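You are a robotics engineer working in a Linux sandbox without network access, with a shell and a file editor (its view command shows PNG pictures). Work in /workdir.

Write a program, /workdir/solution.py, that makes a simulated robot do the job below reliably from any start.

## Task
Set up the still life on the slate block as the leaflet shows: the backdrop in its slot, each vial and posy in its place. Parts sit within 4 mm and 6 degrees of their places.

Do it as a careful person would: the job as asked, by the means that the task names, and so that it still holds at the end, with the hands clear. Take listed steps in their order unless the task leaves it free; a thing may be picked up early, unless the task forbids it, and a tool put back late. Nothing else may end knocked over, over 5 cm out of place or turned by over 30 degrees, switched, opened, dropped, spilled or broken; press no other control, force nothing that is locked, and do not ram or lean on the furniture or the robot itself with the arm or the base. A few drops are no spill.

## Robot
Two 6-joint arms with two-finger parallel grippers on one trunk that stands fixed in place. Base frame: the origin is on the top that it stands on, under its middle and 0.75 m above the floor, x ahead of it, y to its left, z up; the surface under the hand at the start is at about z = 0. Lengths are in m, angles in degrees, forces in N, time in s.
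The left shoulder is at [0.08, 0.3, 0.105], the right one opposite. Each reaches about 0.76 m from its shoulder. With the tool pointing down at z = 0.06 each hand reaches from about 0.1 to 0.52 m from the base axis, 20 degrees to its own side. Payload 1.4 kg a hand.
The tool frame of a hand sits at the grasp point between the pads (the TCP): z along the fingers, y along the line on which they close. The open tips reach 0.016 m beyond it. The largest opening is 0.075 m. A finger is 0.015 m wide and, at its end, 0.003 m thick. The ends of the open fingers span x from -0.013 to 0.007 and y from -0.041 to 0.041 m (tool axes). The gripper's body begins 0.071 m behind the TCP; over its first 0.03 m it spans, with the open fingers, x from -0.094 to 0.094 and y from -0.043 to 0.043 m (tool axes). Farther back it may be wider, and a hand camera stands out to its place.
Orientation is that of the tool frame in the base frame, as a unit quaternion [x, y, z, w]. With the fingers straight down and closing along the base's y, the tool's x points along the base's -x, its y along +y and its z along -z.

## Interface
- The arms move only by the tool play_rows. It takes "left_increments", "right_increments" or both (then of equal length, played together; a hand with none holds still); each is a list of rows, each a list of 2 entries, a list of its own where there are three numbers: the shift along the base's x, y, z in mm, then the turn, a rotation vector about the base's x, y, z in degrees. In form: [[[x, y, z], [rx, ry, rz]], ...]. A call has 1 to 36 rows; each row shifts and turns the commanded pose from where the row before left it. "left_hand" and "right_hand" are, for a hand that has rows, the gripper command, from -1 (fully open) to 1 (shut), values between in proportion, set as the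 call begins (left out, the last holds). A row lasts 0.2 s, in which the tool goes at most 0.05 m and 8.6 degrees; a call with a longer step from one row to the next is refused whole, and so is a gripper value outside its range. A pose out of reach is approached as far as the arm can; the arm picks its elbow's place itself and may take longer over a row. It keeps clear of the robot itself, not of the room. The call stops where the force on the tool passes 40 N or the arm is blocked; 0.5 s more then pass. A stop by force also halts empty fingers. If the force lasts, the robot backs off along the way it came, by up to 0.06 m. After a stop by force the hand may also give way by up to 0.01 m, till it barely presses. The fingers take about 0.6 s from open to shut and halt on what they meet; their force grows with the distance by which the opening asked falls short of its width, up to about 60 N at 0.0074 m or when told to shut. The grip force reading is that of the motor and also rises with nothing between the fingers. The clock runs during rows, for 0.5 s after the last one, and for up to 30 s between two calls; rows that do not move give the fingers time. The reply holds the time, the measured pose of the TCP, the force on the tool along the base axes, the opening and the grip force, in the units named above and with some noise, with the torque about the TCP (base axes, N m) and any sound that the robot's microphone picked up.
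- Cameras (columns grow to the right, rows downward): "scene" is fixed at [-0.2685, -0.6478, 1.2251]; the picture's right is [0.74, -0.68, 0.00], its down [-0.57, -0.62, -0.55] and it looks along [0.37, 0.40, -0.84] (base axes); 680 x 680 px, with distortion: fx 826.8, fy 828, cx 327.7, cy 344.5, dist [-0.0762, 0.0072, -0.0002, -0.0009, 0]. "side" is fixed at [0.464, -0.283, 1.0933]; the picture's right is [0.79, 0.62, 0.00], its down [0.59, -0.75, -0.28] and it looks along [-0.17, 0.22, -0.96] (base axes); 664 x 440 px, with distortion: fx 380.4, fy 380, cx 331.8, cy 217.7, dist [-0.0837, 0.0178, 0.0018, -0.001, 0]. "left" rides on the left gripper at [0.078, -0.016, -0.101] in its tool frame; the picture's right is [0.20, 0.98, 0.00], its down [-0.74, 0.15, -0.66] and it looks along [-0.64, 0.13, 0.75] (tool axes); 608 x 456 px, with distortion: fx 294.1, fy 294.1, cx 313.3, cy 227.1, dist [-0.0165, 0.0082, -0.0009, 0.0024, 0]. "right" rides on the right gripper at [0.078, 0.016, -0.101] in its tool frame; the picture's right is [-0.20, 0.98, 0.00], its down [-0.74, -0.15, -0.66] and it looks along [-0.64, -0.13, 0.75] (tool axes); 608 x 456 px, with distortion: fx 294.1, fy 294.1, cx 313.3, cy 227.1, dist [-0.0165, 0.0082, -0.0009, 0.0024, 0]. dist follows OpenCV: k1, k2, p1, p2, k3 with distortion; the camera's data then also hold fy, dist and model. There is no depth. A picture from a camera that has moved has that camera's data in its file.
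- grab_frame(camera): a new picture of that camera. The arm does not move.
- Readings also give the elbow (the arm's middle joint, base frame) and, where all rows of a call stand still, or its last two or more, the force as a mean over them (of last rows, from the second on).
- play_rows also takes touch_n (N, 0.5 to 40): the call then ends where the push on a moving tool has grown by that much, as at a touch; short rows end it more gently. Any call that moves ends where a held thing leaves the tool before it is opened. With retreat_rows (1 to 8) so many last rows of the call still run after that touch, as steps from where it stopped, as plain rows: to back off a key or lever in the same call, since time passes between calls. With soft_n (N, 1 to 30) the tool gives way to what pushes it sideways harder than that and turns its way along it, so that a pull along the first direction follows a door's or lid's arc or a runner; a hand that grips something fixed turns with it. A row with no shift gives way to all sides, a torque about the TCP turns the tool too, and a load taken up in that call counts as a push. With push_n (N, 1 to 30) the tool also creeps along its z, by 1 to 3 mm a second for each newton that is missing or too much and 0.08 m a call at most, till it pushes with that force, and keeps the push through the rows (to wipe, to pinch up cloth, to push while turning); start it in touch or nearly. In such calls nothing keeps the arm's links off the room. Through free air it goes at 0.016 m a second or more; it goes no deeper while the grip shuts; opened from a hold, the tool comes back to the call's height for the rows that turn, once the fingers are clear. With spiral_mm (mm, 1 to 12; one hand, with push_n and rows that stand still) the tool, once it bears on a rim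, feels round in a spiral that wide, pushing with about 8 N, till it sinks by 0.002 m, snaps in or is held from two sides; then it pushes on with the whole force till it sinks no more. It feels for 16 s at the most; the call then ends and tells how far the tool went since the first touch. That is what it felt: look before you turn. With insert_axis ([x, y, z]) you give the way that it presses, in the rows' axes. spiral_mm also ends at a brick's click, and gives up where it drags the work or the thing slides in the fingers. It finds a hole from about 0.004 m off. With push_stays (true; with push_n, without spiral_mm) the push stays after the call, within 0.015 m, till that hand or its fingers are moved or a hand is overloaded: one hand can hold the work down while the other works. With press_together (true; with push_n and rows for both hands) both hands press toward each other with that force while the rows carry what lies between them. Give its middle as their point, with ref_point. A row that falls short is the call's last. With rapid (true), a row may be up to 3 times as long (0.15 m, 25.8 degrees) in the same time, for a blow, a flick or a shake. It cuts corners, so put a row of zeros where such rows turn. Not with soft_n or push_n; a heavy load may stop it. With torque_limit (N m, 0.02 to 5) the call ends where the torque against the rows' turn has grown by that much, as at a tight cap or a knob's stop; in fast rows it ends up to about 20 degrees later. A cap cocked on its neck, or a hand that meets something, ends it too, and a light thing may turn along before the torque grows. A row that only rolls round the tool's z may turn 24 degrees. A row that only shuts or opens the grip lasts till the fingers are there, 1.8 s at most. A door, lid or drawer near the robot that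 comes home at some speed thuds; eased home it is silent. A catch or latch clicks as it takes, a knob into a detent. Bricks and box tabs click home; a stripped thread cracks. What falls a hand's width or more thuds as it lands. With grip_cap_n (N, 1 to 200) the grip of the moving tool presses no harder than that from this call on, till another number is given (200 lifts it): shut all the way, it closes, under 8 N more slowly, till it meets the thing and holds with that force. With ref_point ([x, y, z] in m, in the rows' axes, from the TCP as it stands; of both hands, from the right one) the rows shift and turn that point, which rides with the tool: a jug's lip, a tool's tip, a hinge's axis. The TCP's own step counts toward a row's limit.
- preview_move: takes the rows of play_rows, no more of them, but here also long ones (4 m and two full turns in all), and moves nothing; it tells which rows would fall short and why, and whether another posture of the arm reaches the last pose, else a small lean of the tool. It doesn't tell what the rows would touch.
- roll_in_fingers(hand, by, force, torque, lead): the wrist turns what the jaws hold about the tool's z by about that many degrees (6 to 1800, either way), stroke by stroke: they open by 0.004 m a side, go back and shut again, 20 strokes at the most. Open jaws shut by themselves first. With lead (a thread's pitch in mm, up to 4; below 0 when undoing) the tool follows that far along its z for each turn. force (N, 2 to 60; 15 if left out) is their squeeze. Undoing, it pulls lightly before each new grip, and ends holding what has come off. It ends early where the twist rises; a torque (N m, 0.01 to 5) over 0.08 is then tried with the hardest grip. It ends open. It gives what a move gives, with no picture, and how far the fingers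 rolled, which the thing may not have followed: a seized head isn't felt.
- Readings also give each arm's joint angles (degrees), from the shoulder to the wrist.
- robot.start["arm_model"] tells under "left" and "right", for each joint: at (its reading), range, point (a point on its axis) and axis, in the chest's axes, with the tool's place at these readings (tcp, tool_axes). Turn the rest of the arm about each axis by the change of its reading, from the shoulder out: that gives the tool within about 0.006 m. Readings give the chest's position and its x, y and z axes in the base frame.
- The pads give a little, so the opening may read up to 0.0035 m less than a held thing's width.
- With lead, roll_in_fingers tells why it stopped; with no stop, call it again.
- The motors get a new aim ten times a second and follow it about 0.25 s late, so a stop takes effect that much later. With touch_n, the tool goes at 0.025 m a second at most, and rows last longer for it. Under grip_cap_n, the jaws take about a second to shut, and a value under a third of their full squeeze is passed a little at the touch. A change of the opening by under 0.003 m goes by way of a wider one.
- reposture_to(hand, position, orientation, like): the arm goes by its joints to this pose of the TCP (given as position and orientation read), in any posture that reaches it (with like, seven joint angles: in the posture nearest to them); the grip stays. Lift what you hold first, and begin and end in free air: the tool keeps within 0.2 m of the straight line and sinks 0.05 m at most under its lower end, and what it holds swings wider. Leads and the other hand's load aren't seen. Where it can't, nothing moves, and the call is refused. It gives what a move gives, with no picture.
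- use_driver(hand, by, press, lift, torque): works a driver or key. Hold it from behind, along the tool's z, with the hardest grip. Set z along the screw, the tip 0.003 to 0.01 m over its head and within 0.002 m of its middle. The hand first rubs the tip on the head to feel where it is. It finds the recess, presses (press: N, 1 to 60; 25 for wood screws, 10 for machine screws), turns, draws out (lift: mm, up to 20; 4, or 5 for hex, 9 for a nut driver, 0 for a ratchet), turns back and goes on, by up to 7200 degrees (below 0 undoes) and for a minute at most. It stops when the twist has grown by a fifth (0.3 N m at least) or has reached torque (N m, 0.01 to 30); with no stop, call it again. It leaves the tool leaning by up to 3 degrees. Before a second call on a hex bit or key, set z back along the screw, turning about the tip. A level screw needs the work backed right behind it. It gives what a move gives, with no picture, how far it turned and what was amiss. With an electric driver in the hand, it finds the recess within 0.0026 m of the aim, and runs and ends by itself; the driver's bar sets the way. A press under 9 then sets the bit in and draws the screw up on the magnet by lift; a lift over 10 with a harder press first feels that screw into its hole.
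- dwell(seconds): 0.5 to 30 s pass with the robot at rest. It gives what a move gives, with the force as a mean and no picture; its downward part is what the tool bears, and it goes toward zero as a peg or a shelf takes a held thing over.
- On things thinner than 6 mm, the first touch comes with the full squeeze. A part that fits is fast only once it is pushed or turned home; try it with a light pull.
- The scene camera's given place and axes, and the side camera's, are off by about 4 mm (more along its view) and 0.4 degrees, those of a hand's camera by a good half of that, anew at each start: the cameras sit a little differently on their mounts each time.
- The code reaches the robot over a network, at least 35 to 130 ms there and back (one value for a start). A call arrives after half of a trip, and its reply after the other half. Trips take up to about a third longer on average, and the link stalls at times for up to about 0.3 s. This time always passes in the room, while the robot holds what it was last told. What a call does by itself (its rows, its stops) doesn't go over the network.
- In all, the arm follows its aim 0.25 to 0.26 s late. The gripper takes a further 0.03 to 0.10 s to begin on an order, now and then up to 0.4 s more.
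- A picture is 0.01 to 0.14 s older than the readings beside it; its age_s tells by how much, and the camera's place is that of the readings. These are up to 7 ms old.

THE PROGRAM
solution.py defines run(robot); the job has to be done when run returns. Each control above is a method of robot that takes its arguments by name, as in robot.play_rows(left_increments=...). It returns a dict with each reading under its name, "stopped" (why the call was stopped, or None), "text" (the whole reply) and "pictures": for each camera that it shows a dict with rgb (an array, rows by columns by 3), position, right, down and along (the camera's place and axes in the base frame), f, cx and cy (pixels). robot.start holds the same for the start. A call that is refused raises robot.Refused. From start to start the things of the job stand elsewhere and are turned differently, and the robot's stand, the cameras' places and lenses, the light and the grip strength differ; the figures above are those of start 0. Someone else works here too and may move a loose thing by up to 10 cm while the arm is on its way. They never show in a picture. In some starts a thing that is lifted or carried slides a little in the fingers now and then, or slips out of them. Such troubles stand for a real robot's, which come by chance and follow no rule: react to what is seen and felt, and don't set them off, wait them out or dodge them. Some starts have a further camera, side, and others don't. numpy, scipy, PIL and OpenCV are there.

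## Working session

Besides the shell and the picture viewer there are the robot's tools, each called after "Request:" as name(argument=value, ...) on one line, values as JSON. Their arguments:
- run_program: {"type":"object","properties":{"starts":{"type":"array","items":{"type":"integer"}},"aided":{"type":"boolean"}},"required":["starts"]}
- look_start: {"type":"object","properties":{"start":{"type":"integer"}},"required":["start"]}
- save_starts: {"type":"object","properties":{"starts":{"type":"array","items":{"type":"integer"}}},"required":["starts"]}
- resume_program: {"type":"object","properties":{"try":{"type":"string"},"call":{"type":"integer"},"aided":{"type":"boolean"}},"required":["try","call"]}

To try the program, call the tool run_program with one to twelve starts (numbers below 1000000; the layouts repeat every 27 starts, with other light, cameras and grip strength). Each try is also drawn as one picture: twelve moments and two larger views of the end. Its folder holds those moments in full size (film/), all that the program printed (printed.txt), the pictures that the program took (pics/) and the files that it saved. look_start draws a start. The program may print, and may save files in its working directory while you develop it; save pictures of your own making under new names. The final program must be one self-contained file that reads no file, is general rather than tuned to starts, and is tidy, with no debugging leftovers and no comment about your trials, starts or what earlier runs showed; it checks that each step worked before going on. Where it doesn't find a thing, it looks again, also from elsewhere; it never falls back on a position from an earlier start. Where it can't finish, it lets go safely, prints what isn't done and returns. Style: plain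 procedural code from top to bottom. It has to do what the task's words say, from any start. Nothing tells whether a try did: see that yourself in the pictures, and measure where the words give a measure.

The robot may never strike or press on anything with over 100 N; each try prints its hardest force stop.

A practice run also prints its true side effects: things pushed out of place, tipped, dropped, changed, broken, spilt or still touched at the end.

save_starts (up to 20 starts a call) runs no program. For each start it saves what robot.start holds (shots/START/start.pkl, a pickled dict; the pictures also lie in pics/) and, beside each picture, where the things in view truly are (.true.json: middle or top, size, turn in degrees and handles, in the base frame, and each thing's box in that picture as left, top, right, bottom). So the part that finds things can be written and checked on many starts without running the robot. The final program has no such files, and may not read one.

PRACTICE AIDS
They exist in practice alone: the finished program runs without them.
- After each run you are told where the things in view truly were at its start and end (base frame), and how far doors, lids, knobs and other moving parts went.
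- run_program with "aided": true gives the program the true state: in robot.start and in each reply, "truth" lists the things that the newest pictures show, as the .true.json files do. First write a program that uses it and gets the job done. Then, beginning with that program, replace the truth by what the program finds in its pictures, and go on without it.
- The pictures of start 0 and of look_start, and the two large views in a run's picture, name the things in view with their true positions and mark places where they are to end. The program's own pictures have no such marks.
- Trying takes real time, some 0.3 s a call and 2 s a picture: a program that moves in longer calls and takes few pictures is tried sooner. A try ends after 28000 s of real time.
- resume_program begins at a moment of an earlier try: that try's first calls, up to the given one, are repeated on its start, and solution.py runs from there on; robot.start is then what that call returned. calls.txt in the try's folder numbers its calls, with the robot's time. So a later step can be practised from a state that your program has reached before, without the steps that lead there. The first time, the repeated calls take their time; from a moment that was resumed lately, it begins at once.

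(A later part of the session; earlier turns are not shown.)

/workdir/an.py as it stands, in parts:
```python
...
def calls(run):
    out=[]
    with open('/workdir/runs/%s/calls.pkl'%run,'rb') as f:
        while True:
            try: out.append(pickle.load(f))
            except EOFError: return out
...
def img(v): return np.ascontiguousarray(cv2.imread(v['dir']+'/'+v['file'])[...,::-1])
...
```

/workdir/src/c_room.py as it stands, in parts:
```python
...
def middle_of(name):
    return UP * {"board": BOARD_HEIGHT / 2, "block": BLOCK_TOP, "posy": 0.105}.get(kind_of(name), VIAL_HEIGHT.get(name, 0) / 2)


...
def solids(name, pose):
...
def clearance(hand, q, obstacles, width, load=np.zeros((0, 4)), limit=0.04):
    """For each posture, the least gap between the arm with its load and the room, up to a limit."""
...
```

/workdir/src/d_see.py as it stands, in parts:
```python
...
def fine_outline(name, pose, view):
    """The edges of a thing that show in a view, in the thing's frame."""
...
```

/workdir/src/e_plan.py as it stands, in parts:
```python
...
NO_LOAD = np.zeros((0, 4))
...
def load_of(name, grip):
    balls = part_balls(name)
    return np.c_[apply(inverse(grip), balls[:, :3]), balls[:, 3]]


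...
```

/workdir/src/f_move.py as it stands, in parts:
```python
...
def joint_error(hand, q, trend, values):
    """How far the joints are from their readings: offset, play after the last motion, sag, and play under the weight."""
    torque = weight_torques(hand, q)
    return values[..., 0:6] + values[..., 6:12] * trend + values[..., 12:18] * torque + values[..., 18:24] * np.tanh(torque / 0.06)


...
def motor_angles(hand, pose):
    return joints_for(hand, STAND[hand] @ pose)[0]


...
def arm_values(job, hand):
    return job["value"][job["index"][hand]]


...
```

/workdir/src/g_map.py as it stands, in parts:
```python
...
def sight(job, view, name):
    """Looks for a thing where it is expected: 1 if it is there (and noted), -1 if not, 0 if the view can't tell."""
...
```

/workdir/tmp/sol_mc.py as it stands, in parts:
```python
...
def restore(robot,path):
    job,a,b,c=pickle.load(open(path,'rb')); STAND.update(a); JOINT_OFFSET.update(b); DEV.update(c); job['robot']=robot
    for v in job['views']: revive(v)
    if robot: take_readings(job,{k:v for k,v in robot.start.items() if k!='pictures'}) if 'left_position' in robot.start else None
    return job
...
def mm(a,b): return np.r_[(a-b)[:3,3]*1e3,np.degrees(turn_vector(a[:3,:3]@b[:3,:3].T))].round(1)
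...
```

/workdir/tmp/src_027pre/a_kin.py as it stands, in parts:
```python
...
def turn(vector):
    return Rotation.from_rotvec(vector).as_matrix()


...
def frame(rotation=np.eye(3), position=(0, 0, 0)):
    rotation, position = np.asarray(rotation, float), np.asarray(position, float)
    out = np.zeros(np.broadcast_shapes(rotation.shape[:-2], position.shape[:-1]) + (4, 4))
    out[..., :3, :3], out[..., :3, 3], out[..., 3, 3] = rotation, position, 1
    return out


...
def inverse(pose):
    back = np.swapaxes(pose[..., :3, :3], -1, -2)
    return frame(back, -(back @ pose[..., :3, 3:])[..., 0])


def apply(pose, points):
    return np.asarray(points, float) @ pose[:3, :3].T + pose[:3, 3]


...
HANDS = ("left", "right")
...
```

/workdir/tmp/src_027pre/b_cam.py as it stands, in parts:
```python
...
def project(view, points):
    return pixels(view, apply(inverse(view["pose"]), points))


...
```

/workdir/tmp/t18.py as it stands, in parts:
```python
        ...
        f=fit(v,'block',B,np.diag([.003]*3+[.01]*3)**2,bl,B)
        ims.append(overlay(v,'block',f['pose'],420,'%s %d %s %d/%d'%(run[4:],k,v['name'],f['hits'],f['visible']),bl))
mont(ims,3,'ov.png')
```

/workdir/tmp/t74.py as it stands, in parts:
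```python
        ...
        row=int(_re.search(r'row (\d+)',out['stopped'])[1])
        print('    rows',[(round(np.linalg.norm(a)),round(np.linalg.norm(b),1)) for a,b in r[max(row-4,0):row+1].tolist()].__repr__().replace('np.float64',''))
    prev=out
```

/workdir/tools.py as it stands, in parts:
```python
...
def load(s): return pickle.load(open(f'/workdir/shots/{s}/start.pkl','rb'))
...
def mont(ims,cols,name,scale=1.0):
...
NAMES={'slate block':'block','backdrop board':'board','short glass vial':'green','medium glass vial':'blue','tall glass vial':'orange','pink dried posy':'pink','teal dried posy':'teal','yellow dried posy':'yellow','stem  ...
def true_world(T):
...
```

Request:
save_starts(starts=[270000,270028,270056,270084,270112,270140,270168,270196,270224,270252,270280,270308,270336,270364,270392,270420,270448,270476,270504,270532])

```text
shots/270000: start.pkl, pics/000_scene.true.json, pics/000_right.true.json, pics/000_left.true.json, pics/000_side.true.json
shots/270028: start.pkl, pics/000_scene.true.json, pics/000_right.true.json, pics/000_left.true.json, pics/000_side.true.json
shots/270056: start.pkl, pics/000_scene.true.json, pics/000_right.true.json, pics/000_left.true.json, pics/000_side.true.json
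shots/270084: start.pkl, pics/000_scene.true.json, pics/000_right.true.json, pics/000_left.true.json, pics/000_side.true.json
shots/270112: start.pkl, pics/000_scene.true.json, pics/000_right.true.json, pics/000_left.true.json, pics/000_side.true.json
shots/270140: start.pkl, pics/000_scene.true.json, pics/000_right.true.json, pics/000_left.true.json, pics/000_side.true.json
shots/270168: start.pkl, pics/000_scene.true.json, pics/000_right.true.json, pics/000_left.true.json, pics/000_side.true.json
shots/270196: start.pkl, pics/000_scene.true.json, pics/000_right.true.json, pics/000_left.true.json, pics/000_side.true.json
shots/270224: start.pkl, pics/000_scene.true.json, pics/000_right.true.json, pics/000_left.true.json, pics/000_side.true.json
shots/270252: start.pkl, pics/000_scene.true.json, pics/000_right.true.json, pics/000_left.true.json, pics/000_side.true.json
shots/270280: start.pkl, pics/000_scene.true.json, pics/000_right.true.json, pics/000_left.true.json, pics/000_side.true.json
shots/270308: start.pkl, pics/000_scene.true.json, pics/000_right.true.json, pics/000_left.true.json, pics/000_side.true.json
shots/270336: start.pkl, pics/000_scene.true.json, pics/000_right.true.json, pics/000_left.true.json, pics/000_side.true.json
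shots/270364: start.pkl, pics/000_scene.true.json, pics/000_right.true.json, pics/000_left.true.json, pics/000_side.true.json
shots/270392: start.pkl, pics/000_scene.true.json, pics/000_right.true.json, pics/000_left.true.json, pics/000_side.true.json
shots/270420: start.pkl, pics/000_scene.true.json, pics/000_right.true.json, pics/000_left.true.json, pics/000_side.true.json
shots/270448: start.pkl, pics/000_scene.true.json, pics/000_right.true.json, pics/000_left.true.json, pics/000_side.true.json
shots/270476: start.pkl, pics/000_scene.true.json, pics/000_right.true.json, pics/000_left.true.json, pics/000_side.true.json
shots/270504: start.pkl, pics/000_scene.true.json, pics/000_right.true.json, pics/000_left.true.json, pics/000_side.true.json
shots/270532: start.pkl, pics/000_scene.true.json, pics/000_right.true.json, pics/000_left.true.json, pics/000_side.true.json
```

```bash
cd /workdir && cat build.py && cp -r src tmp/src_030 && cat > tmp/x11.py <<'E'
_Wrap=Wrap
class Wrap(_Wrap):
    def __init__(s,r):
        _Wrap.__init__(s,r); s.start=dict(r.start,pictures={k:v for k,v in r.start['pictures'].items() if k!='side'})
E
python build.py dev.py tmp/x11.py && tail -5 solution.py
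```

```text
import glob,re,sys
parts=[]
for f in sorted(glob.glob('/workdir/src/[a-z]_*.py')):
    s=re.sub(r'^from [a-z]_\w+ import \*\n','',open(f).read(),flags=re.M)
    if len(sys.argv)==1: s=re.sub(r'^.*# DEV\n','',s,flags=re.M)
    parts.append(s.strip('\n'))
for f in sys.argv[1:]: parts.append(open(f).read())
open('/workdir/solution.py','w').write('\n\n\n'.join(parts)+'\n')
compile(open('/workdir/solution.py').read(),'solution.py','exec')
_Wrap=Wrap
class Wrap(_Wrap):
    def __init__(s,r):
        _Wrap.__init__(s,r); s.start=dict(r.start,pictures={k:v for k,v in r.start['pictures'].items() if k!='side'})
```

```bash
cd /workdir && tail -4 solution.py && ls runs | tail -4
```

```text
class Wrap(_Wrap):
    def __init__(s,r):
        _Wrap.__init__(s,r); s.start=dict(r.start,pictures={k:v for k,v in r.start['pictures'].items() if k!='side'})

030_start751
030_start96
030_start97
030_start99
```

Request:
run_program(starts=[270000,270056,270084,270140,270224,270336,270420,270532,238], aided=true)

```text
start 270000: the program ran to its end; ended at 1348 s after 567 calls; force stops 0; side effects: none; picture: runs/032_start270000/film.png
truly, at the start (base frame, m): slate block middle [0.366, -0.22, 0.015], turned 55.0 degrees; backdrop board middle [0.556, 0.096, 0.116], turned -111.0 degrees; short glass vial middle [0.404, -0.02, 0.028], turned -142.0 degrees; pink dried posy middle [0.274, -0.474, 0.02], turned -84.0 degrees; medium glass vial middle [0.241, -0.105, 0.036], turned -166.0 degrees; yellow dried posy middle [0.204, -0.481, 0.02], turned -84.0 degrees; tall glass vial middle [0.258, 0.187, 0.044], turned -65.0 degrees; teal dried posy middle [0.344, -0.467, 0.02], turned -84.0 degrees; stem rest middle [0.266, -0.399, 0.007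], turned -84.0 degrees; still life leaflet middle [0.608, -0.237, 0.133], turned -97.0 degrees; slotted block middle [0.558, 0.095, 0.013], turned -111.0 degrees; clear pane middle [0.276, 0.663, 0.095], turned -90.0 degrees; slotted block middle [0.277, 0.663, 0.013], turned -90.0 degrees
truly, at the end (base frame, m): slate block middle [0.366, -0.22, 0.015], turned 55.0 degrees; backdrop board middle [0.34, -0.203, 0.118], turned -125.0 degrees; short glass vial middle [0.418, -0.176, 0.036], turned -43.0 degrees; pink dried posy middle [0.42, -0.175, 0.118], turned 91.0 degrees; medium glass vial middle [0.344, -0.283, 0.044], turned -7.0 degrees; yellow dried posy middle [0.343, -0.284, 0.118], turned 67.0 degrees; tall glass vial middle [0.381, -0.23, 0.052], turned -46.0 degrees; teal dried posy middle [0.381, -0.229, 0.118], turned 68.0 degrees; stem rest middle [0.266, -0.399, 0.007], turned -84.0 degrees; still life leaflet middle [0.608, -0.237, 0.133], turned -97.0 degrees; clear pane middle [0.276, 0.663, 0.095], turned -90.0 degrees; slotted block middle [0.557, 0.095, 0.013], turned -111.0 degrees
the yellow posy doesn't go into its place
The still life is set up.

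start 270056: the program ran to its end; ended at 1249 s after 589 calls; force stops 0; side effects: none; picture: runs/032_start270056/film.png
truly, at the start (base frame, m): slate block middle [0.196, -0.172, 0.015], turned 116.0 degrees; backdrop board middle [0.286, 0.146, 0.116], turned -12.0 degrees; short glass vial middle [0.419, -0.075, 0.028], turned -178.0 degrees; pink dried posy middle [0.489, -0.436, 0.02], turned -14.0 degrees; medium glass vial middle [0.36, -0.073, 0.036], turned -41.0 degrees; yellow dried posy middle [0.472, -0.504, 0.02], turned -14.0 degrees; tall glass vial middle [0.099, 0.067, 0.044], turned -41.0 degrees; teal dried posy middle [0.506, -0.368, 0.02], turned -14.0 degrees; slotted block middle [0.286, 0.148, 0.013], turned -12.0 degrees; stem rest middle [0.416, -0.418, 0.007], turned -14.0 degrees; still life leaflet middle [0.56, -0.025, 0.133], turned -44.0 degrees
truly, at the end (base frame, m): slate block middle [0.196, -0.171, 0.015], turned 116.0 degrees; backdrop board middle [0.168, -0.184, 0.118], turned -64.0 degrees; short glass vial middle [0.183, -0.105, 0.036], turned 44.0 degrees; pink dried posy middle [0.182, -0.104, 0.118], turned -129.0 degrees; medium glass vial middle [0.24, -0.222, 0.044], turned -104.0 degrees; yellow dried posy middle [0.241, -0.223, 0.118], turned -124.0 degrees; tall glass vial middle [0.211, -0.164, 0.052], turned -27.0 degrees; teal dried posy middle [0.211, -0.164, 0.118], turned -91.0 degrees; slotted block middle [0.286, 0.152, 0.013], turned -12.0 degrees; stem rest middle [0.416, -0.418, 0.007], turned -14.0 degrees; still life leaflet middle [0.563, -0.022, 0.133], turned -45.0 degrees
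no longer seen where it was: teal posy
no longer seen where it was: pink posy
the right hand has no hold of the teal posy
no longer seen where it was: pink posy
The still life is set up.

start 270084: the program ran to its end; ended at 1463 s after 614 calls; force stops 0; side effects: none; picture: runs/032_start270084/film.png
truly, at the start (base frame, m): slate block middle [0.436, -0.149, 0.015], turned 5.0 degrees; backdrop board middle [0.268, 0.134, 0.116], turned -55.0 degrees; short glass vial middle [0.323, -0.288, 0.028], turned 80.0 degrees; pink dried posy middle [0.549, -0.417, 0.02], turned -63.0 degrees; medium glass vial middle [0.294, -0.061, 0.036], turned -83.0 degrees; yellow dried posy middle [0.487, -0.448, 0.02], turned -63.0 degrees; tall glass vial middle [0.18, 0.018, 0.044], turned -47.0 degrees; teal dried posy middle [0.611, -0.385, 0.02], turned -63.0 degrees; slotted block middle [0.27, 0.135, 0.013], turned -55.0 degrees; still life leaflet middle [0.582, 0.034, 0.133], turned -45.0 degrees; stem rest middle [0.515, -0.35, 0.007], turned -63.0 degrees
truly, at the end (base frame, m): slate block middle [0.436, -0.149, 0.015], turned 5.0 degrees; backdrop board middle [0.434, -0.118, 0.118], turned -174.0 degrees; short glass vial middle [0.503, -0.161, 0.036], turned 74.0 degrees; pink dried posy middle [0.502, -0.161, 0.118], turned 89.0 degrees; medium glass vial middle [0.374, -0.173, 0.044], turned 32.0 degrees; yellow dried posy middle [0.374, -0.174, 0.118], turned 47.0 degrees; tall glass vial middle [0.438, -0.167, 0.052], turned -109.0 degrees; teal dried posy middle [0.438, -0.169, 0.118], turned 179.0 degrees; slotted block middle [0.269, 0.135, 0.013], turned -55.0 degrees; stem rest middle [0.514, -0.351, 0.007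], turned -63.0 degrees
no longer seen where it was: blue vial
no longer seen where it was: blue vial
the right hand has no hold of the teal posy
The still life is set up.

start 270140: the program ran to its end; ended at 898 s after 400 calls; force stops 0; side effects: none; picture: runs/032_start270140/film.png
truly, at the start (base frame, m): slate block middle [0.306, -0.131, 0.015], turned -18.0 degrees; backdrop board middle [0.186, 0.076, 0.116], turned -37.0 degrees; short glass vial middle [0.332, 0.146, 0.028], turned -71.0 degrees; pink dried posy middle [0.411, -0.429, 0.02], turned -44.0 degrees; medium glass vial middle [0.479, -0.195, 0.036], turned -5.0 degrees; yellow dried posy middle [0.362, -0.479, 0.02], turned -44.0 degrees; tall glass vial middle [0.132, -0.011, 0.044], turned -33.0 degrees; teal dried posy middle [0.46, -0.379, 0.02], turned -44.0 degrees; stem rest middle [0.357, -0.377, 0.007], turned -44.0 degrees; slotted block middle [0.187, 0.078, 0.013], turned -37.0 degrees; still life leaflet middle [0.541, 0.001, 0.133], turned -45.0 degrees
truly, at the end (base frame, m): slate block middle [0.306, -0.131, 0.015], turned -18.0 degrees; backdrop board middle [0.314, -0.102, 0.118], turned -18.0 degrees; short glass vial middle [0.362, -0.169, 0.036], turned 3.0 degrees; pink dried posy middle [0.362, -0.17, 0.118], turned 83.0 degrees; medium glass vial middle [0.239, -0.128, 0.044], turned -5.0 degrees; yellow dried posy middle [0.237, -0.129, 0.118], turned 72.0 degrees; tall glass vial middle [0.3, -0.149, 0.052], turned -40.0 degrees; teal dried posy middle [0.299, -0.148, 0.118], turned 78.0 degrees; stem rest middle [0.356, -0.378, 0.007], turned -45.0 degrees; slotted block middle [0.187, 0.078, 0.013], turned -37.0 degrees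; still life leaflet middle [0.541, 0.001, 0.133], turned -45.0 degrees
The still life is set up.

start 270224: the program ran to its end; ended at 790 s after 352 calls; force stops 0; side effects: none; picture: runs/032_start270224/film.png
truly, at the start (base frame, m): slate block middle [0.316, -0.24, 0.015], turned 173.0 degrees; backdrop board middle [0.45, 0.032, 0.116], turned -118.0 degrees; short glass vial middle [0.332, -0.123, 0.028], turned -56.0 degrees; pink dried posy middle [0.336, -0.427, 0.02], turned -92.0 degrees; medium glass vial middle [0.325, 0.139, 0.036], turned -123.0 degrees; yellow dried posy middle [0.266, -0.425, 0.02], turned -92.0 degrees; tall glass vial middle [0.294, 0.206, 0.044], turned -101.0 degrees; teal dried posy middle [0.405, -0.429, 0.02], turned -92.0 degrees; stem rest middle [0.338, -0.352, 0.007], turned -92.0 degrees; slotted block middle [0.451, 0.031, 0.013], turned -118.0 degrees; clear pane middle [0.276, 0.663, 0.095], turned -90.0 degrees; slotted block middle [0.277, 0.663, 0.013], turned -90.0 degrees
truly, at the end (base frame, m): slate block middle [0.316, -0.24, 0.015], turned 173.0 degrees; backdrop board middle [0.312, -0.271, 0.118], turned 173.0 degrees; short glass vial middle [0.253, -0.215, 0.036], turned -74.0 degrees; pink dried posy middle [0.252, -0.214, 0.118], turned -42.0 degrees; medium glass vial middle [0.382, -0.23, 0.044], turned 129.0 degrees; yellow dried posy middle [0.381, -0.229, 0.118], turned -121.0 degrees; tall glass vial middle [0.318, -0.223, 0.052], turned -124.0 degrees; teal dried posy middle [0.318, -0.224, 0.118], turned -43.0 degrees; stem rest middle [0.338, -0.352, 0.007], turned -92.0 degrees; clear pane middle [0.276, 0.663, 0.095], turned -90.0 degrees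; slotted block middle [0.451, 0.031, 0.013], turned -118.0 degrees; still life leaflet middle [0.629, -0.171, 0.133], turned -90.0 degrees
no longer seen where it was: yellow posy
The still life is set up.

start 270336: the program ran to its end; ended at 1057 s after 475 calls; force stops 0; side effects: none; picture: runs/032_start270336/film.png
truly, at the start (base frame, m): slate block middle [0.406, -0.242, 0.015], turned -137.0 degrees; backdrop board middle [0.242, 0.098, 0.116], turned -35.0 degrees; short glass vial middle [0.323, -0.063, 0.028], turned -57.0 degrees; pink dried posy middle [0.602, -0.38, 0.02], turned -37.0 degrees; medium glass vial middle [0.193, -0.151, 0.036], turned -54.0 degrees; yellow dried posy middle [0.561, -0.436, 0.02], turned -37.0 degrees; tall glass vial middle [0.138, 0.0, 0.044], turned -65.0 degrees; teal dried posy middle [0.644, -0.324, 0.02], turned -37.0 degrees; stem rest middle [0.542, -0.336, 0.007], turned -37.0 degrees; slotted block middle [0.243, 0.1, 0.013], turned -35.0 degrees; still life leaflet middle [0.562, 0.016, 0.133], turned -49.0 degrees
truly, at the end (base frame, m): slate block middle [0.406, -0.242, 0.015], turned -137.0 degrees; backdrop board middle [0.427, -0.265, 0.118], turned -137.0 degrees; short glass vial middle [0.346, -0.273, 0.036], turned -70.0 degrees; pink dried posy middle [0.347, -0.274, 0.118], turned -42.0 degrees; medium glass vial middle [0.441, -0.185, 0.044], turned 170.0 degrees; yellow dried posy middle [0.442, -0.186, 0.118], turned -18.0 degrees; tall glass vial middle [0.394, -0.229, 0.052], turned -4.0 degrees; teal dried posy middle [0.394, -0.23, 0.118], turned -47.0 degrees; slotted block middle [0.243, 0.1, 0.013], turned -35.0 degrees; stem rest middle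 [0.542, -0.336, 0.007], turned -37.0 degrees
The still life is set up.

start 270420: the program ran to its end; ended at 1127 s after 483 calls; force stops 0; side effects: none; picture: runs/032_start270420/film.png
truly, at the start (base frame, m): slate block middle [0.256, 0.213, 0.015], turned -154.0 degrees; backdrop board middle [0.437, 0.369, 0.117], turned -105.0 degrees; short glass vial middle [0.262, 0.464, 0.028], turned -102.0 degrees; pink dried posy middle [0.333, -0.284, 0.02], turned -93.0 degrees; medium glass vial middle [0.278, -0.017, 0.036], turned -22.0 degrees; yellow dried posy middle [0.263, -0.28, 0.02], turned -93.0 degrees; tall glass vial middle [0.257, 0.328, 0.044], turned -67.0 degrees; teal dried posy middle [0.403, -0.288, 0.02], turned -93.0 degrees; stem rest middle [0.337, -0.21, 0.007], turned -93.0 degrees; slotted block middle [0.444, 0.369, 0.014], turned -105.0 degrees; still life leaflet middle [0.628, 0.044, 0.133], turned -89.0 degrees
truly, at the end (base frame, m): slate block middle [0.256, 0.213, 0.015], turned -154.0 degrees; backdrop board middle [0.269, 0.185, 0.118], turned -154.0 degrees; short glass vial middle [0.19, 0.201, 0.036], turned 46.0 degrees; pink dried posy middle [0.19, 0.203, 0.118], turned 25.0 degrees; medium glass vial middle [0.307, 0.257, 0.044], turned -51.0 degrees; yellow dried posy middle [0.307, 0.256, 0.118], turned -51.0 degrees; tall glass vial middle [0.249, 0.229, 0.052], turned -70.0 degrees; teal dried posy middle [0.249, 0.229, 0.118], turned -60.0 degrees; stem rest middle [0.337, -0.21, 0.007], turned -93.0 degrees; slotted block middle [0.444, 0.368, 0.013], turned -106.0 degrees
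no longer seen where it was: block
The still life is set up.

start 270532: the program ran to its end; ended at 1164 s after 515 calls; force stops 0; side effects: none; picture: runs/032_start270532/film.png
truly, at the start (base frame, m): slate block middle [0.275, -0.107, 0.015], turned 133.0 degrees; backdrop board middle [0.472, 0.219, 0.116], turned -82.0 degrees; short glass vial middle [0.347, 0.139, 0.028], turned 126.0 degrees; pink dried posy middle [0.366, -0.387, 0.02], turned -105.0 degrees; medium glass vial middle [0.602, 0.157, 0.036], turned -163.0 degrees; yellow dried posy middle [0.299, -0.369, 0.02], turned -105.0 degrees; tall glass vial middle [0.352, 0.241, 0.044], turned -77.0 degrees; teal dried posy middle [0.434, -0.405, 0.02], turned -105.0 degrees; stem rest middle [0.386, -0.314, 0.007], turned -105.0 degrees; slotted block middle [0.474, 0.219, 0.013], turned -82.0 degrees; still life leaflet middle [0.611, -0.134, 0.133], turned -93.0 degrees
truly, at the end (base frame, m): slate block middle [0.275, -0.107, 0.015], turned 133.0 degrees; backdrop board middle [0.252, -0.127, 0.118], turned -47.0 degrees; short glass vial middle [0.244, -0.046, 0.036], turned -41.0 degrees; pink dried posy middle [0.244, -0.046, 0.118], turned -118.0 degrees; medium glass vial middle [0.332, -0.142, 0.044], turned 91.0 degrees; yellow dried posy middle [0.333, -0.141, 0.118], turned -107.0 degrees; tall glass vial middle [0.288, -0.094, 0.052], turned -118.0 degrees; teal dried posy middle [0.288, -0.094, 0.118], turned -125.0 degrees; stem rest middle [0.386, -0.314, 0.007], turned -105.0 degrees; slotted block middle [0.471, 0.218, 0.013], turned -82.0 degrees; still life leaflet middle [0.611, -0.134, 0.133], turned -93.0 degrees
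The still life is set up.

start 238: the program ran to its end; ended at 1085 s after 484 calls; force stops 0; side effects: none; picture: runs/032_start238/film.png
truly, at the start (base frame, m): slate block middle [0.377, 0.027, 0.015], turned 16.0 degrees; backdrop board middle [0.133, 0.151, 0.116], turned -5.0 degrees; short glass vial middle [0.262, 0.158, 0.028], turned -86.0 degrees; pink dried posy middle [0.68, 0.036, 0.02], turned 4.0 degrees; medium glass vial middle [0.328, -0.117, 0.036], turned -71.0 degrees; yellow dried posy middle [0.684, -0.034, 0.02], turned 4.0 degrees; tall glass vial middle [0.119, -0.037, 0.044], turned 14.0 degrees; teal dried posy middle [0.675, 0.106, 0.02], turned 4.0 degrees; still life leaflet middle [0.527, 0.304, 0.133], turned 3.0 degrees; slotted block middle [0.133, 0.153, 0.013], turned -5.0 degrees; stem rest middle [0.605, 0.031, 0.007], turned 4.0 degrees
truly, at the end (base frame, m): slate block middle [0.377, 0.027, 0.015], turned 16.0 degrees; backdrop board middle [0.368, 0.057, 0.118], turned 16.0 degrees; short glass vial middle [0.445, 0.028, 0.036], turned 12.0 degrees; pink dried posy middle [0.445, 0.026, 0.118], turned 151.0 degrees; medium glass vial middle [0.32, -0.008, 0.044], turned -77.0 degrees; yellow dried posy middle [0.319, -0.008, 0.118], turned 46.0 degrees; tall glass vial middle [0.382, 0.009, 0.052], turned -39.0 degrees; teal dried posy middle [0.381, 0.008, 0.118], turned 106.0 degrees; slotted block middle [0.134, 0.164, 0.013], turned -17.0 degrees; still life leaflet middle [0.527, 0.304, 0.133], turned 3.0 degrees
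The still life is set up.
```

```bash
cd /workdir; cat > tmp/t86.py <<'E'
# when did things that were not in hand truly move?
exec(open('/workdir/an.py').read())
for run in sys.argv[1:]:
    last={}; print('==',run)
    for n,k,kw,out in calls(run):
        for t in out.get('truth',[]):
            name=NAMES.get(t['name'])
            if name in('leaflet','rest','block'):
                c=np.array(t['centre'])
                if name in last and np.linalg.norm(c-last[name][1])>0.0009: print('  ',name,'between calls',last[name][0],n,((c-last[name][1])*1000).round(1))
                last[name]=n,c
E
python tmp/t86.py 032_start270056 032_start270084 032_start270140 032_start270420; for s in 270056 270084 270224 270420; do echo "== $s"; grep -E "PLAN|HANDOVER|STRAIGHTEN|TROUBLE|FOUND|STOPPED|BUG|no travel|BYST" runs/032_start$s/dev.txt | cut -c1-190; done
```

```text
== 032_start270056
   block between calls 216 217 [0. 1. 0.]
   leaflet between calls 354 355 [3. 3. 0.]
== 032_start270084
   block between calls 183 184 [1. 0. 0.]
   block between calls 300 301 [-1.  0.  0.]
   rest between calls 363 364 [-3. -2.  0.]
   rest between calls 364 365 [2. 1. 0.]
== 032_start270140
   rest between calls 333 334 [-1. -1.  0.]
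== 032_start270420
== 270056
[58 176s cpu36] PLAN board 0.021 left (0,170,40) None
[134 323s cpu51] PLAN blue 0.018 left (-1,57,60) None
[164 382s cpu59] PLAN orange 0.019 left (-2,78,-45) None
[193 432s cpu64] PLAN green 0.01 left (-2,46,-45) None
[229 507s cpu76] PLAN yellow 0.013 right (-5,99,125) [ 0.32 -0.14  0.01]
[245 543s cpu79] TROUBLE no longer seen where it was: teal posy ['work_on', 'bring', 'put_down', 'approach', 'glance'] 
[258 562s cpu88] FOUND teal [ 411.59 -345.47   19.76] [ 0.97 -0.23 -0.  ] true err [ -6.3 -10.   -0.4] tilt 90.1/90
[276 595s cpu94] PLAN yellow 0.012 right held [0.16 0.07 0.01]
[295 636s cpu106] PLAN yellow 0.011 left (-6,104,82) None
[331 716s cpu116] PLAN teal 0.012 right (-5,99,125) [ 0.41 -0.24  0.01]
[347 749s cpu118] TROUBLE no longer seen where it was: pink posy ['work_on', 'bring', 'put_down', 'approach', 'glance'] 
[355 758s cpu121] STOPPED stopped in row 15 (right hand): the held thing left the tool; the commanded pose is now the measured one
[355 758s cpu121] TROUBLE the right hand has no hold of the teal posy ['recover', 'hold_out', 'travel', 'carry_along'] 
[375 788s cpu128] FOUND teal [ 476.14 -257.29    6.86] [-0.58  0.81  0.08] true err [ 1.1 -0.6 -0.1] tilt 85.6/85
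[375 788s cpu129] FOUND pink [ 385.02 -409.77   20.28] [ 0.97 -0.23 -0.  ] true err [ 0.7 -2.3  0.1] tilt 90.1/90
[388 809s cpu136] PLAN teal 0.011 left (5,108,-50) None
[414 866s cpu142] TROUBLE no longer seen where it was: pink posy ['work_on', 'bring', 'set_in', 'show', 'measure_grip', 'inspect', 'glance'] 
[429 896s cpu147] FOUND pink [ 385.43 -410.45   20.69] [ 0.97 -0.23 -0.  ] true err [-0.1 -2.3  0.3] tilt 90.2/90
[450 949s cpu154] PLAN teal 0.014 left held None
[477 1018s cpu163] PLAN pink 0.013 right (-5,99,125) [ 0.31 -0.06  0.01]
[507 1078s cpu172] PLAN pink 0.014 left (4,109,-42) None
[539 1140s cpu184] PLAN pink 0.014 left held None
== 270084
[45 113s cpu25] TROUBLE no longer seen where it was: blue vial ['work_on', 'calibrate', 'glance'] 
[62 140s cpu33] FOUND blue [288.09 -54.99  -0.  ] [0. 0. 1.] true err [0.4 0.8 0. ] tilt 0.0/0
[89 208s cpu44] TROUBLE no longer seen where it was: blue vial ['work_on', 'calibrate', 'glance'] 
[106 239s cpu50] FOUND blue [289.71 -54.93   0.1 ] [-0. -0.  1.] true err [0.3 0.7 0.1] tilt 0.0/0
[132 312s cpu59] STOPPED stopped in row 30 (right hand): the arm was blocked; the commanded pose is now the measured one
[149 361s cpu66] STOPPED stopped in row 14 (right hand): the arm was blocked; the commanded pose is now the measured one
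[156 384s cpu83] PLAN board 0.019 right (-80,170,50) None
[197 480s cpu94] PLAN blue 0.019 right (-2,62,-45) None
[244 599s cpu107] PLAN orange 0.019 right (-2,78,-45) None
[278 675s cpu116] PLAN green 0.01 right (-2,46,-45) None
[313 742s cpu127] PLAN yellow 0.015 right (-6,60,82) None
[350 818s cpu138] PLAN teal 0.011 right (-6,102,100) [ 0.31 -0.43  0.01]
[383 891s cpu147] PLAN teal 0.011 right (6,106,-68) None
[404 942s cpu154] STOPPED stopped in row 8 (right hand): the held thing left the tool; the commanded pose is now the measured one
[404 942s cpu154] TROUBLE the right hand has no hold of the teal posy ['work_on', 'bring', 'set_in', 'show', 'hold_out', 'travel', 'carry_along'] 
[408 944s cpu155] FOUND teal [56.78 67.82  3.75] [ 0.96 -0.27  0.09] true err [ 0.3  3.3 -2. ] tilt 85.0/85
[417 969s cpu159] PLAN teal 0.011 right (6,106,-68) None
[451 1058s cpu177] PLAN teal 0.011 right held None
[486 1160s cpu197] PLAN pink 0.011 right (-6,102,100) [ 0.22 -0.2   0.01]
[523 1238s cpu208] PLAN pink 0.011 right (6,106,-68) None
[561 1329s cpu223] PLAN pink 0.012 right held None
== 270224
[57 165s cpu37] PLAN board 0.022 right (0,210,50) None
[100 256s cpu43]   BYSTANDER rest 0.1 0.09 [ -74.2 -124.   -10.2]
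[100 256s cpu44] PLAN blue 0.017 left (-1,57,60) None
[134 324s cpu52]   BYSTANDER rest 0.18 -0.02 [-69.1 -90.6 -29.5]
[134 324s cpu53] PLAN orange 0.019 left (-1,73,60) None
[168 391s cpu60] PLAN green 0.01 right (-2,46,-45) None
[203 457s cpu69] PLAN yellow 0.017 right (-6,104,82) None
[211 475s cpu72] TROUBLE no longer seen where it was: yellow posy ['work_on', 'bring', 'reach_and_grip', 'glance'] 
[215 478s cpu73] FOUND yellow [ 239.22 -299.38    8.35] [-0.37 -0.93  0.07] true err [1.2 3.1 0.4] tilt 86.1/85
[221 492s cpu78] PLAN yellow 0.011 right (-6,104,82) None
[257 566s cpu88] PLAN teal 0.012 right (6,106,-68) None
[295 658s cpu97] PLAN pink 0.01 right (2,61,-68) None
== 270420
[59 185s cpu34] PLAN board 0.019 right (-30,170,100) None
[116 304s cpu43] PLAN blue 0.016 left (-2,57,45) None
[151 379s cpu52] PLAN green 0.01 left (-2,46,-45) None
[185 449s cpu59] PLAN orange 0.019 left (-2,78,-45) None
[223 517s cpu72] PLAN yellow 0.013 right (-6,102,100) [ 0.24 -0.08  0.01]
[254 584s cpu79] TROUBLE no longer seen where it was: block ['work_on', 'bring', 'put_down', 'confirm', 'inspect', 'glance'] 
[263 607s cpu94] FOUND block [255.46 209.49  -0.  ] [0. 0. 1.] true err [ 0. -0. 15.] tilt 0.0/0
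[264 607s cpu98] PLAN yellow 0.013 left (4,109,-42) None
[304 708s cpu109] PLAN pink 0.009 right (-6,82,72) None
[344 799s cpu122] STRAIGHTEN pink 0.016 left (5,83,-58)
[366 847s cpu128] PLAN teal 0.011 right (5,108,-50) [0.47 0.22 0.01]
[402 912s cpu136] PLAN teal 0.01 left (6,106,-68) None
[436 1001s cpu151] PLAN teal 0.011 left held None
```

```bash
cd /workdir && ls runs/032_start270056/*.pkl && cat > tmp/t87.py <<'E'
exec(open('/workdir/an.py').read())
run='032_start270056'; C={c[0]:c for c in calls(run)}
job=restore(None,'/workdir/runs/%s/job_347_trouble.pkl'%run)
W=true_world(270056); G=job['world']['block']@inverse(W['block'])
for n in ('leaflet','rest','block'): print(n,mm(job['world'][n],G@W[n]))
name,grip=job['held']['right']
for n in range(340,358):
    _,k,kw,out=C[n]; print(n,k,kw.get('camera',''),[(t['centre'],t.get('tilt')) for t in out.get('truth',[]) if 'teal' in t['name']][:1],out.get('right_position'),out.get('right_width'),out.get('right_contact_force'))
print('believed teal',apply(inverse(G)@job['world']['teal'],middle_of('teal')))
T=job['aim']['right']
for i,(d,r) in enumerate(C[355][2]['right_increments']):
    T=frame(turn(np.radians(r))@T[:3,:3],T[:3,3]+np.array(d)/1000); a=motor_angles('right',T); q=a+joint_error('right',a,0,arm_values(job,'right'))
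    print(i+1,(T[:3,3]*1000).round(),np.degrees(q).round(),[(1000*clearance('right',q,solids('leaflet',L),.006,ld,limit=.2)[0]).round() for L in (job['world']['leaflet'],G@W['leaflet']) for ld in (NO_LOAD,load_of(name,grip))])
E
python tmp/t87.py | sed 's/np.float64//g'
```

```text
runs/032_start270056/calls.pkl
runs/032_start270056/job_058_cal.pkl
runs/032_start270056/job_080_board.pkl
runs/032_start270056/job_152_blue.pkl
runs/032_start270056/job_182_orange.pkl
runs/032_start270056/job_213_green.pkl
runs/032_start270056/job_245_trouble.pkl
runs/032_start270056/job_315_yellow.pkl
runs/032_start270056/job_347_trouble.pkl
runs/032_start270056/job_355_trouble.pkl
runs/032_start270056/job_408_teal.pkl
runs/032_start270056/job_414_trouble.pkl
runs/032_start270056/job_458_teal.pkl
runs/032_start270056/job_526_pink.pkl
runs/032_start270056/job_546_pink.pkl
runs/032_start270056/job_589_end.pkl
leaflet [ 3.9  1.   0.   0.  -0.  -0.3]
rest [-7.7  2.7  0.   0.  -0.   2.2]
block [-0.  0.  0.  0.  0. -0.]
340 play_rows  [([0.575, -0.391, 0.015], 85)] [0.5063, -0.3697, 0.0297] 0.0324 [-0.1, 0.8, 0.0]
341 play_rows  [([0.575, -0.391, 0.015], 85)] [0.5068, -0.3686, 0.03] 0.0324 [-0.2, -0.5, -0.2]
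342 play_rows  [([0.576, -0.388, 0.015], 85)] [0.5068, -0.3691, 0.0301] 0.0174 [-0.6, 1.1, 0.0]
343 play_rows  [([0.575, -0.39, 0.015], 85)] [0.5068, -0.369, 0.0301] 0.0045 [0.8, -0.3, 1.0]
344 play_rows  [([0.575, -0.389, 0.041], 85)] [0.507, -0.3689, 0.0572] 0.0051 [1.0, 0.2, -0.7]
345 play_rows  [([0.369, -0.134, 0.099], 84)] [0.3873, -0.2025, 0.1121] 0.0051 [0.1, 0.4, 0.1]
346 grab_frame right [([0.369, -0.134, 0.099], 84)] None None None
347 grab_frame scene [([0.369, -0.134, 0.099], 84)] None None None
348 dwell  [([0.369, -0.134, 0.099], 84)] [0.3874, -0.2025, 0.1122] 0.0051 [1.2, -0.6, -0.1]
349 grab_frame scene [([0.369, -0.134, 0.099], 84)] None None None
350 grab_frame left [([0.369, -0.134, 0.099], 84)] None None None
351 grab_frame right [([0.369, -0.134, 0.099], 84)] None None None
352 grab_frame scene [([0.369, -0.134, 0.099], 84)] None None None
353 grab_frame left [([0.369, -0.134, 0.099], 84)] None None None
354 grab_frame right [([0.369, -0.134, 0.099], 84)] None None None
355 play_rows  [([0.421, -0.172, 0.015], 85)] [0.4659, -0.177, 0.1597] 0.0 [-3.1, -0.5, -1.3]
356 dwell  [([0.42, -0.173, 0.015], 85)] [0.4639, -0.1763, 0.1561] 0.0 [-2.3, -0.8, -0.2]
357 grab_frame scene [([0.42, -0.173, 0.015], 85)] None None None
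believed teal [ 0.38 -0.2   0.1 ]
1 [ 389. -202.  113.] [   6.   10.    8.   71.   34. -102.] [(102.0), (77.0), (102.0), (77.0)]
2 [ 397. -203.  111.] [  8.   9.  10.  67.  31. -98.] [(99.0), (69.0), (99.0), (69.0)]
3 [ 406. -203.  110.] [ 10.   8.  11.  62.  26. -93.] [(98.0), (62.0), (98.0), (62.0)]
4 [ 415. -202.  111.] [ 12.   7.  13.  57.  22. -89.] [(98.0), (59.0), (98.0), (59.0)]
5 [ 425. -200.  113.] [ 13.   6.  14.  52.  18. -84.] [(100.0), (58.0), (100.0), (58.0)]
6 [ 433. -198.  117.] [ 15.   4.  15.  48.  15. -80.] [(104.0), (60.0), (104.0), (60.0)]
7 [ 441. -196.  123.] [ 17.   3.  17.  43.  11. -76.] [(109.0), (57.0), (109.0), (54.0)]
8 [ 448. -193.  129.] [ 18.   2.  18.  39.   7. -72.] [(116.0), (50.0), (116.0), (47.0)]
9 [ 454. -189.  137.] [ 20.   1.  19.  35.   4. -68.] [(123.0), (45.0), (123.0), (42.0)]
10 [ 460. -186.  145.] [ 21.   0.  21.  31.   0. -64.] [(131.0), (42.0), (129.0), (39.0)]
11 [ 464. -182.  153.] [ 23.  -1.  22.  27.  -3. -60.] [(128.0), (40.0), (128.0), (37.0)]
12 [ 467. -178.  162.] [ 24.  -2.  23.  23.  -6. -56.] [(126.0), (39.0), (126.0), (36.0)]
13 [ 470. -174.  171.] [ 25.  -3.  24.  19.  -9. -53.] [(124.0), (40.0), (124.0), (38.0)]
14 [ 471. -170.  180.] [ 27.  -3.  25.  15. -12. -49.] [(122.0), (43.0), (122.0), (40.0)]
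15 [ 472. -166.  189.] [ 28.  -4.  26.  12. -15. -46.] [(121.0), (47.0), (121.0), (44.0)]
16 [ 472. -162.  198.] [ 29.  -5.  27.   9. -18. -43.] [(120.0), (52.0), (120.0), (49.0)]
17 [ 471. -159.  207.] [ 30.  -6.  28.   5. -21. -40.] [(119.0), (59.0), (119.0), (56.0)]
18 [ 470. -155.  216.] [ 32.  -7.  29.   2. -24. -36.] [(118.0), (66.0), (118.0), (63.0)]
19 [ 468. -152.  224.] [ 33.  -8.  30.  -1. -26. -33.] [(117.0), (75.0), (117.0), (72.0)]
20 [ 466. -149.  233.] [ 34.  -8.  31.  -5. -29. -30.] [(117.0), (84.0), (117.0), (81.0)]
21 [ 463. -146.  241.] [ 35.  -9.  32.  -8. -32. -27.] [(117.0), (94.0), (117.0), (91.0)]
22 [ 460. -143.  249.] [ 36. -10.  33. -11. -34. -24.] [(117.0), (105.0), (117.0), (102.0)]
23 [ 462. -132.  247.] [ 38.  -8.  34. -15. -36. -22.] [(118.0), (101.0), (118.0), (98.0)]
24 [ 468. -106.  266.] [ 40.  -5.  31. -20. -38. -20.] [(118.0), (99.0), (118.0), (96.0)]
25 [468. -84. 272.] [ 43.  -3.  30. -26. -39. -19.] [(118.0), (95.0), (118.0), (92.0)]
26 [467. -62. 278.] [ 45.  -1.  30. -32. -41. -17.] [(111.0), (93.0), (108.0), (90.0)]
27 [463. -42. 284.] [ 47.   2.  29. -37. -42. -15.] [(103.0), (89.0), (99.0), (86.0)]
28 [459. -22. 288.] [ 50.   4.  29. -43. -44. -14.] [(95.0), (86.0), (92.0), (83.0)]
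29 [452.  -3. 292.] [ 52.   6.  28. -48. -45. -12.] [(87.0), (78.0), (83.0), (75.0)]
30 [447.   9. 294.] [ 53.   8.  28. -51. -46. -11.] [(79.0), (70.0), (75.0), (67.0)]
31 [445.  13. 295.] [ 54.   8.  27. -53. -46. -11.] [(76.0), (68.0), (72.0), (64.0)]
32 [445.  13. 295.] [ 54.   8.  27. -53. -46. -11.] [(76.0), (68.0), (72.0), (64.0)]
33 [445.   8. 295.] [ 54.   7.  28. -52. -46. -11.] [(81.0), (72.0), (77.0), (69.0)]
```

```bash
cd /workdir && cat > tmp/t88.py <<'E'
exec(open('/workdir/an.py').read())
run='032_start270056'; last=None
for n,k,kw,out in calls(run):
    for t in out.get('truth',[]):
        if 'teal' in t['name'] and n<345:
            if last is None or np.linalg.norm(np.subtract(t['centre'],last))>.0015: print(n,k,t['centre'],t['yaw'],t.get('tilt'),out.get('right_position'))
            last=t['centre']
job=restore(None,'/workdir/runs/%s/job_347_trouble.pkl'%run)
L=[(n,v,f) for n,v,f in job['log'] if n=='teal' and 331<v['call']<346]
ims=[]
for n,v,f in L:
    im=img(v)
    for p in project(v,apply(f['pose'],np.vstack([s[0] for s in fine_outline(n,f['pose'],v)]))): cv2.circle(im,(int(p[0]),int(p[1])),1,(0,0,255),-1)
    cv2.putText(im,'%d %s %d/%d'%(v['call'],f['verdict'],f['hits'],f['visible']),(5,20),0,.6,(255,0,0),2); ims.append(im)
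mont(ims,2,'m.png')
E
python tmp/t88.py; awk '$1>330 && $1<356 && ($3=="teal"||$3=="pink")' runs/032_start270056/sight.txt | head -30
```

```text
1 play_rows [0.506, -0.368, 0.02] -14.0 90 [0.1983, -0.5216, 0.1221]
337 play_rows [0.575, -0.391, 0.015] -15.0 85 [0.4835, -0.3643, 0.0641]
342 play_rows [0.576, -0.388, 0.015] -18.0 85 [0.5068, -0.3691, 0.0301]
343 play_rows [0.575, -0.39, 0.015] -37.0 85 [0.5068, -0.369, 0.0301]
344 play_rows [0.575, -0.389, 0.041] -36.0 85 [0.507, -0.3689, 0.0572]
331 v/128_left.png pink 1 11 16
331 v/128_left.png teal 1 61 63
335 v/129_right.png pink 1 32 36
335 v/129_right.png teal 1 28 29
338 v/131_right.png pink 1 53 57
338 v/131_right.png teal 0 30 60
347 v/134_scene.png pink -1 0 21
351 v/135_scene.png pink 0 0 0
351 v/137_right.png pink -1 11 40
351 v/135_scene.png pink 1 0 10
354 v/138_scene.png pink 0 0 0
354 v/140_right.png pink -1 10 40
354 v/138_scene.png pink 1 0 10
```

View /workdir/tmp/m.png

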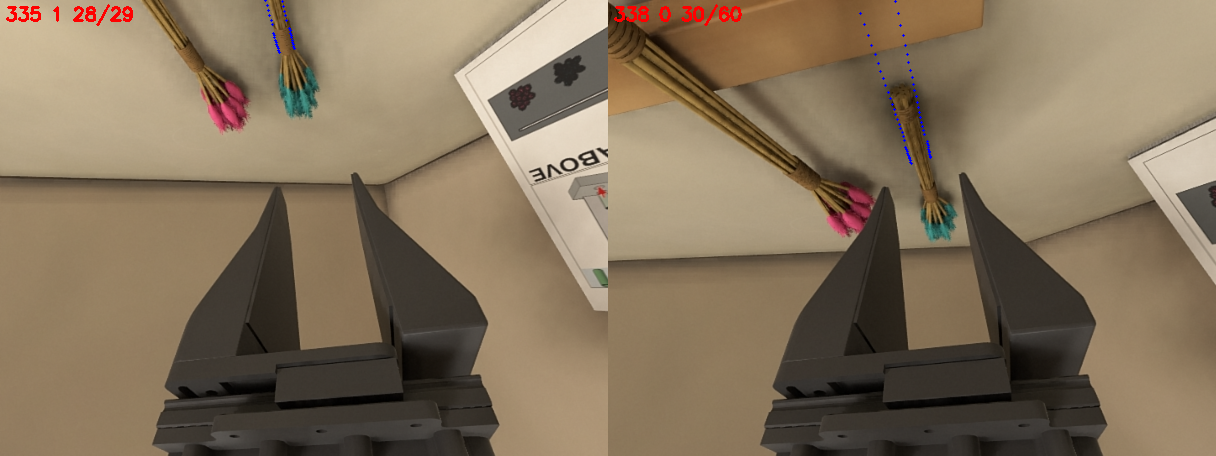

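```bash
cd /workdir && cat > tmp/t89.py <<'E'
import glob,re,collections,numpy as np
tot=collections.Counter(); odd=[]; H=collections.defaultdict(list)
for d in sorted(glob.glob('/workdir/runs/0[23]*_start*')):
    try: dev=open(d+'/dev.txt').read(); S=[l.split() for l in open(d+'/sight.txt')]
    except FileNotFoundError: continue
    if int(d.split('/')[-1][:3])<20: continue
    kinds={int(l.split()[0]):l.split()[3] for l in open(d+'/calls.txt') if l.split()[0].isdigit() and len(l.split())>3}
    for c,name in re.findall(r'\[(\d+) [^\]]*\]   gripped (\w+)',dev):
        c=int(c)
        while c>0 and kinds.get(c)!='grab_frame': c-=1
        a=c
        while kinds.get(a-1)=='grab_frame': a-=1
        s=[(x[1].split('_')[1][:-4],int(x[3]),int(x[4]),int(x[5])) for x in S if a<=int(x[0])<=c and x[2]==name]
        k='board' if name=='board' else 'vial' if name in('blue','green','orange') else 'posy'
        t=sum(x[1] for x in s); tot[k,min(t,1)]+=1
        for x in s:
            if x[0] in('left','right') and x[3]>=15: H[k].append(x[2]/x[3])
        if t<1 or any(x[0] in('left','right') and x[3]>=15 and x[2]/x[3]<.6 and k!='board' for x in s): odd.append((d[-15:],c,name,s))
print(sorted(tot.items())); [print(*o) for o in odd]
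for k in H: print(k,len(H[k]),np.percentile(H[k],[0,2,5,25,50]).round(2))
E
python tmp/t89.py
```

```text
[(('board', 0), 6), (('board', 1), 84), (('posy', 0), 17), (('posy', 1), 267), (('vial', 0), 1), (('vial', 1), 181)]
uns/020_start45 413 pink []
uns/020_start46 394 teal [('right', 1, 34, 61), ('scene', 0, 10, 19), ('side', 1, 20, 28)]
uns/020_start47 311 yellow []
uns/020_start48 386 yellow [('right', 0, 33, 61), ('side', 0, 0, 0)]
uns/020_start48 522 pink []
uns/020_start56 179 board []
ns/023_start113 185 board []
uns/023_start70 407 pink []
ns/024_start114 496 pink []
ns/024_start133 408 board []
ns/024_start140 334 board []
ns/024_start140 381 orange []
ns/025_start163 353 teal [('right', 1, 63, 66), ('scene', -1, 5, 16), ('side', 0, 0, 0)]
ns/025_start165 302 teal [('right', -1, 7, 54), ('scene', 1, 0, 0), ('side', 0, 12, 14)]
ns/025_start165 449 yellow []
ns/025_start165 474 pink [('right', 0, 25, 51), ('scene', 1, 14, 14), ('side', 1, 23, 28)]
ns/025_start170 369 pink []
ns/025_start173 385 pink []
ns/025_start173 411 pink []
ns/025_start187 388 pink []
ns/030_start102 197 board []
ns/030_start102 612 yellow [('right', 1, 36, 61), ('scene', 1, 46, 58)]
uns/030_start96 128 board []
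032_start270056 339 teal [('right', 0, 30, 60)]
032_start270084 358 teal [('right', -1, 0, 56), ('scene', 1, 50, 57)]
032_start270084 493 pink [('right', -1, 19, 55), ('scene', 1, 21, 35)]
032_start270420 352 pink []
032_start270420 374 teal [('right', 1, 28, 50), ('scene', 1, 49, 59)]
board 84 [0.52 0.56 0.69 0.89 0.97]
vial 180 [0.76 0.83 0.86 0.95 0.99]
posy 273 [0.   0.55 0.64 0.75 0.88]
```

```bash
cd /workdir && cat > tmp/t90.py <<'E'
exec(open('/workdir/an.py').read())
ims=[]
for run,c,name in (('032_start270084',358,'teal'),('032_start270084',493,'pink'),('025_start165',302,'teal'),('025_start165',474,'pink'),('020_start48',386,'yellow'),('032_start270420',374,'teal')):
    job=pickle.load(open(glob.glob('/workdir/runs/%s/job_*end.pkl'%run)[0],'rb'))[0]
    n,v,f=[(n,v,f) for n,v,f in job['log'] if n==name and c-4<v['call']<=c and v['name'] in HANDS][-1]
    im=img(v)
    for p in project(v,apply(f['pose'],np.vstack([s[0] for s in fine_outline(n,f['pose'],v)]))): cv2.circle(im,(int(p[0]),int(p[1])),1,(0,0,255),-1)
    cv2.putText(im,'%s %d %s %d/%d'%(run,v['call'],f['verdict'],f['hits'],f['visible']),(5,440),0,.6,(255,0,0),2); ims.append(im)
    os.system("grep -E 'gripped %s' /workdir/runs/%s/dev.txt | awk -F'[[ ]' '$2>%d' | head -1"%(name,run,c))
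mont(ims,3,'m.png',0.85)
E
python tmp/t90.py
```

```text
[365 855s cpu141]   gripped teal change [ 0. -0. -0. -0. -0.  0.] width 0.0068 miss [ 2.9  0.2  0.4  0.1 -0.7  0. ]
[500 1190s cpu199]   gripped pink change [ 0.2 -0.1 -0.1  0.   0.   0. ] width 0.0055 miss [ 0.3  0.1 -0.3  0.   0.   0.1]
[312 664s cpu126]   gripped teal change [ 0.1 -0.  -0.1  0.   0.   0. ] width 0.0063 miss [ 1.5 -1.   1.5  0.1 -0.4 -0. ]
[479 996s cpu173]   gripped pink change [-0. -0.  0. -0. -0. -0.] width 0.0054 miss [ 1.3 -0.2 -1.3 -0.1  0.1  0.2]
[390 809s cpu114]   gripped yellow change [ 0. -0.  0. -0. -0.  0.] width 0.0056 miss [-0.7 -0.3  0.8 -0.1 -0.1  0.1]
[378 872s cpu130]   gripped teal change [ 0.1  0.  -0.1  0.1 -0.   0.1] width 0.0055 miss [ 0.4 -0.6 -0.  -0.  -0.1  0.1]
```

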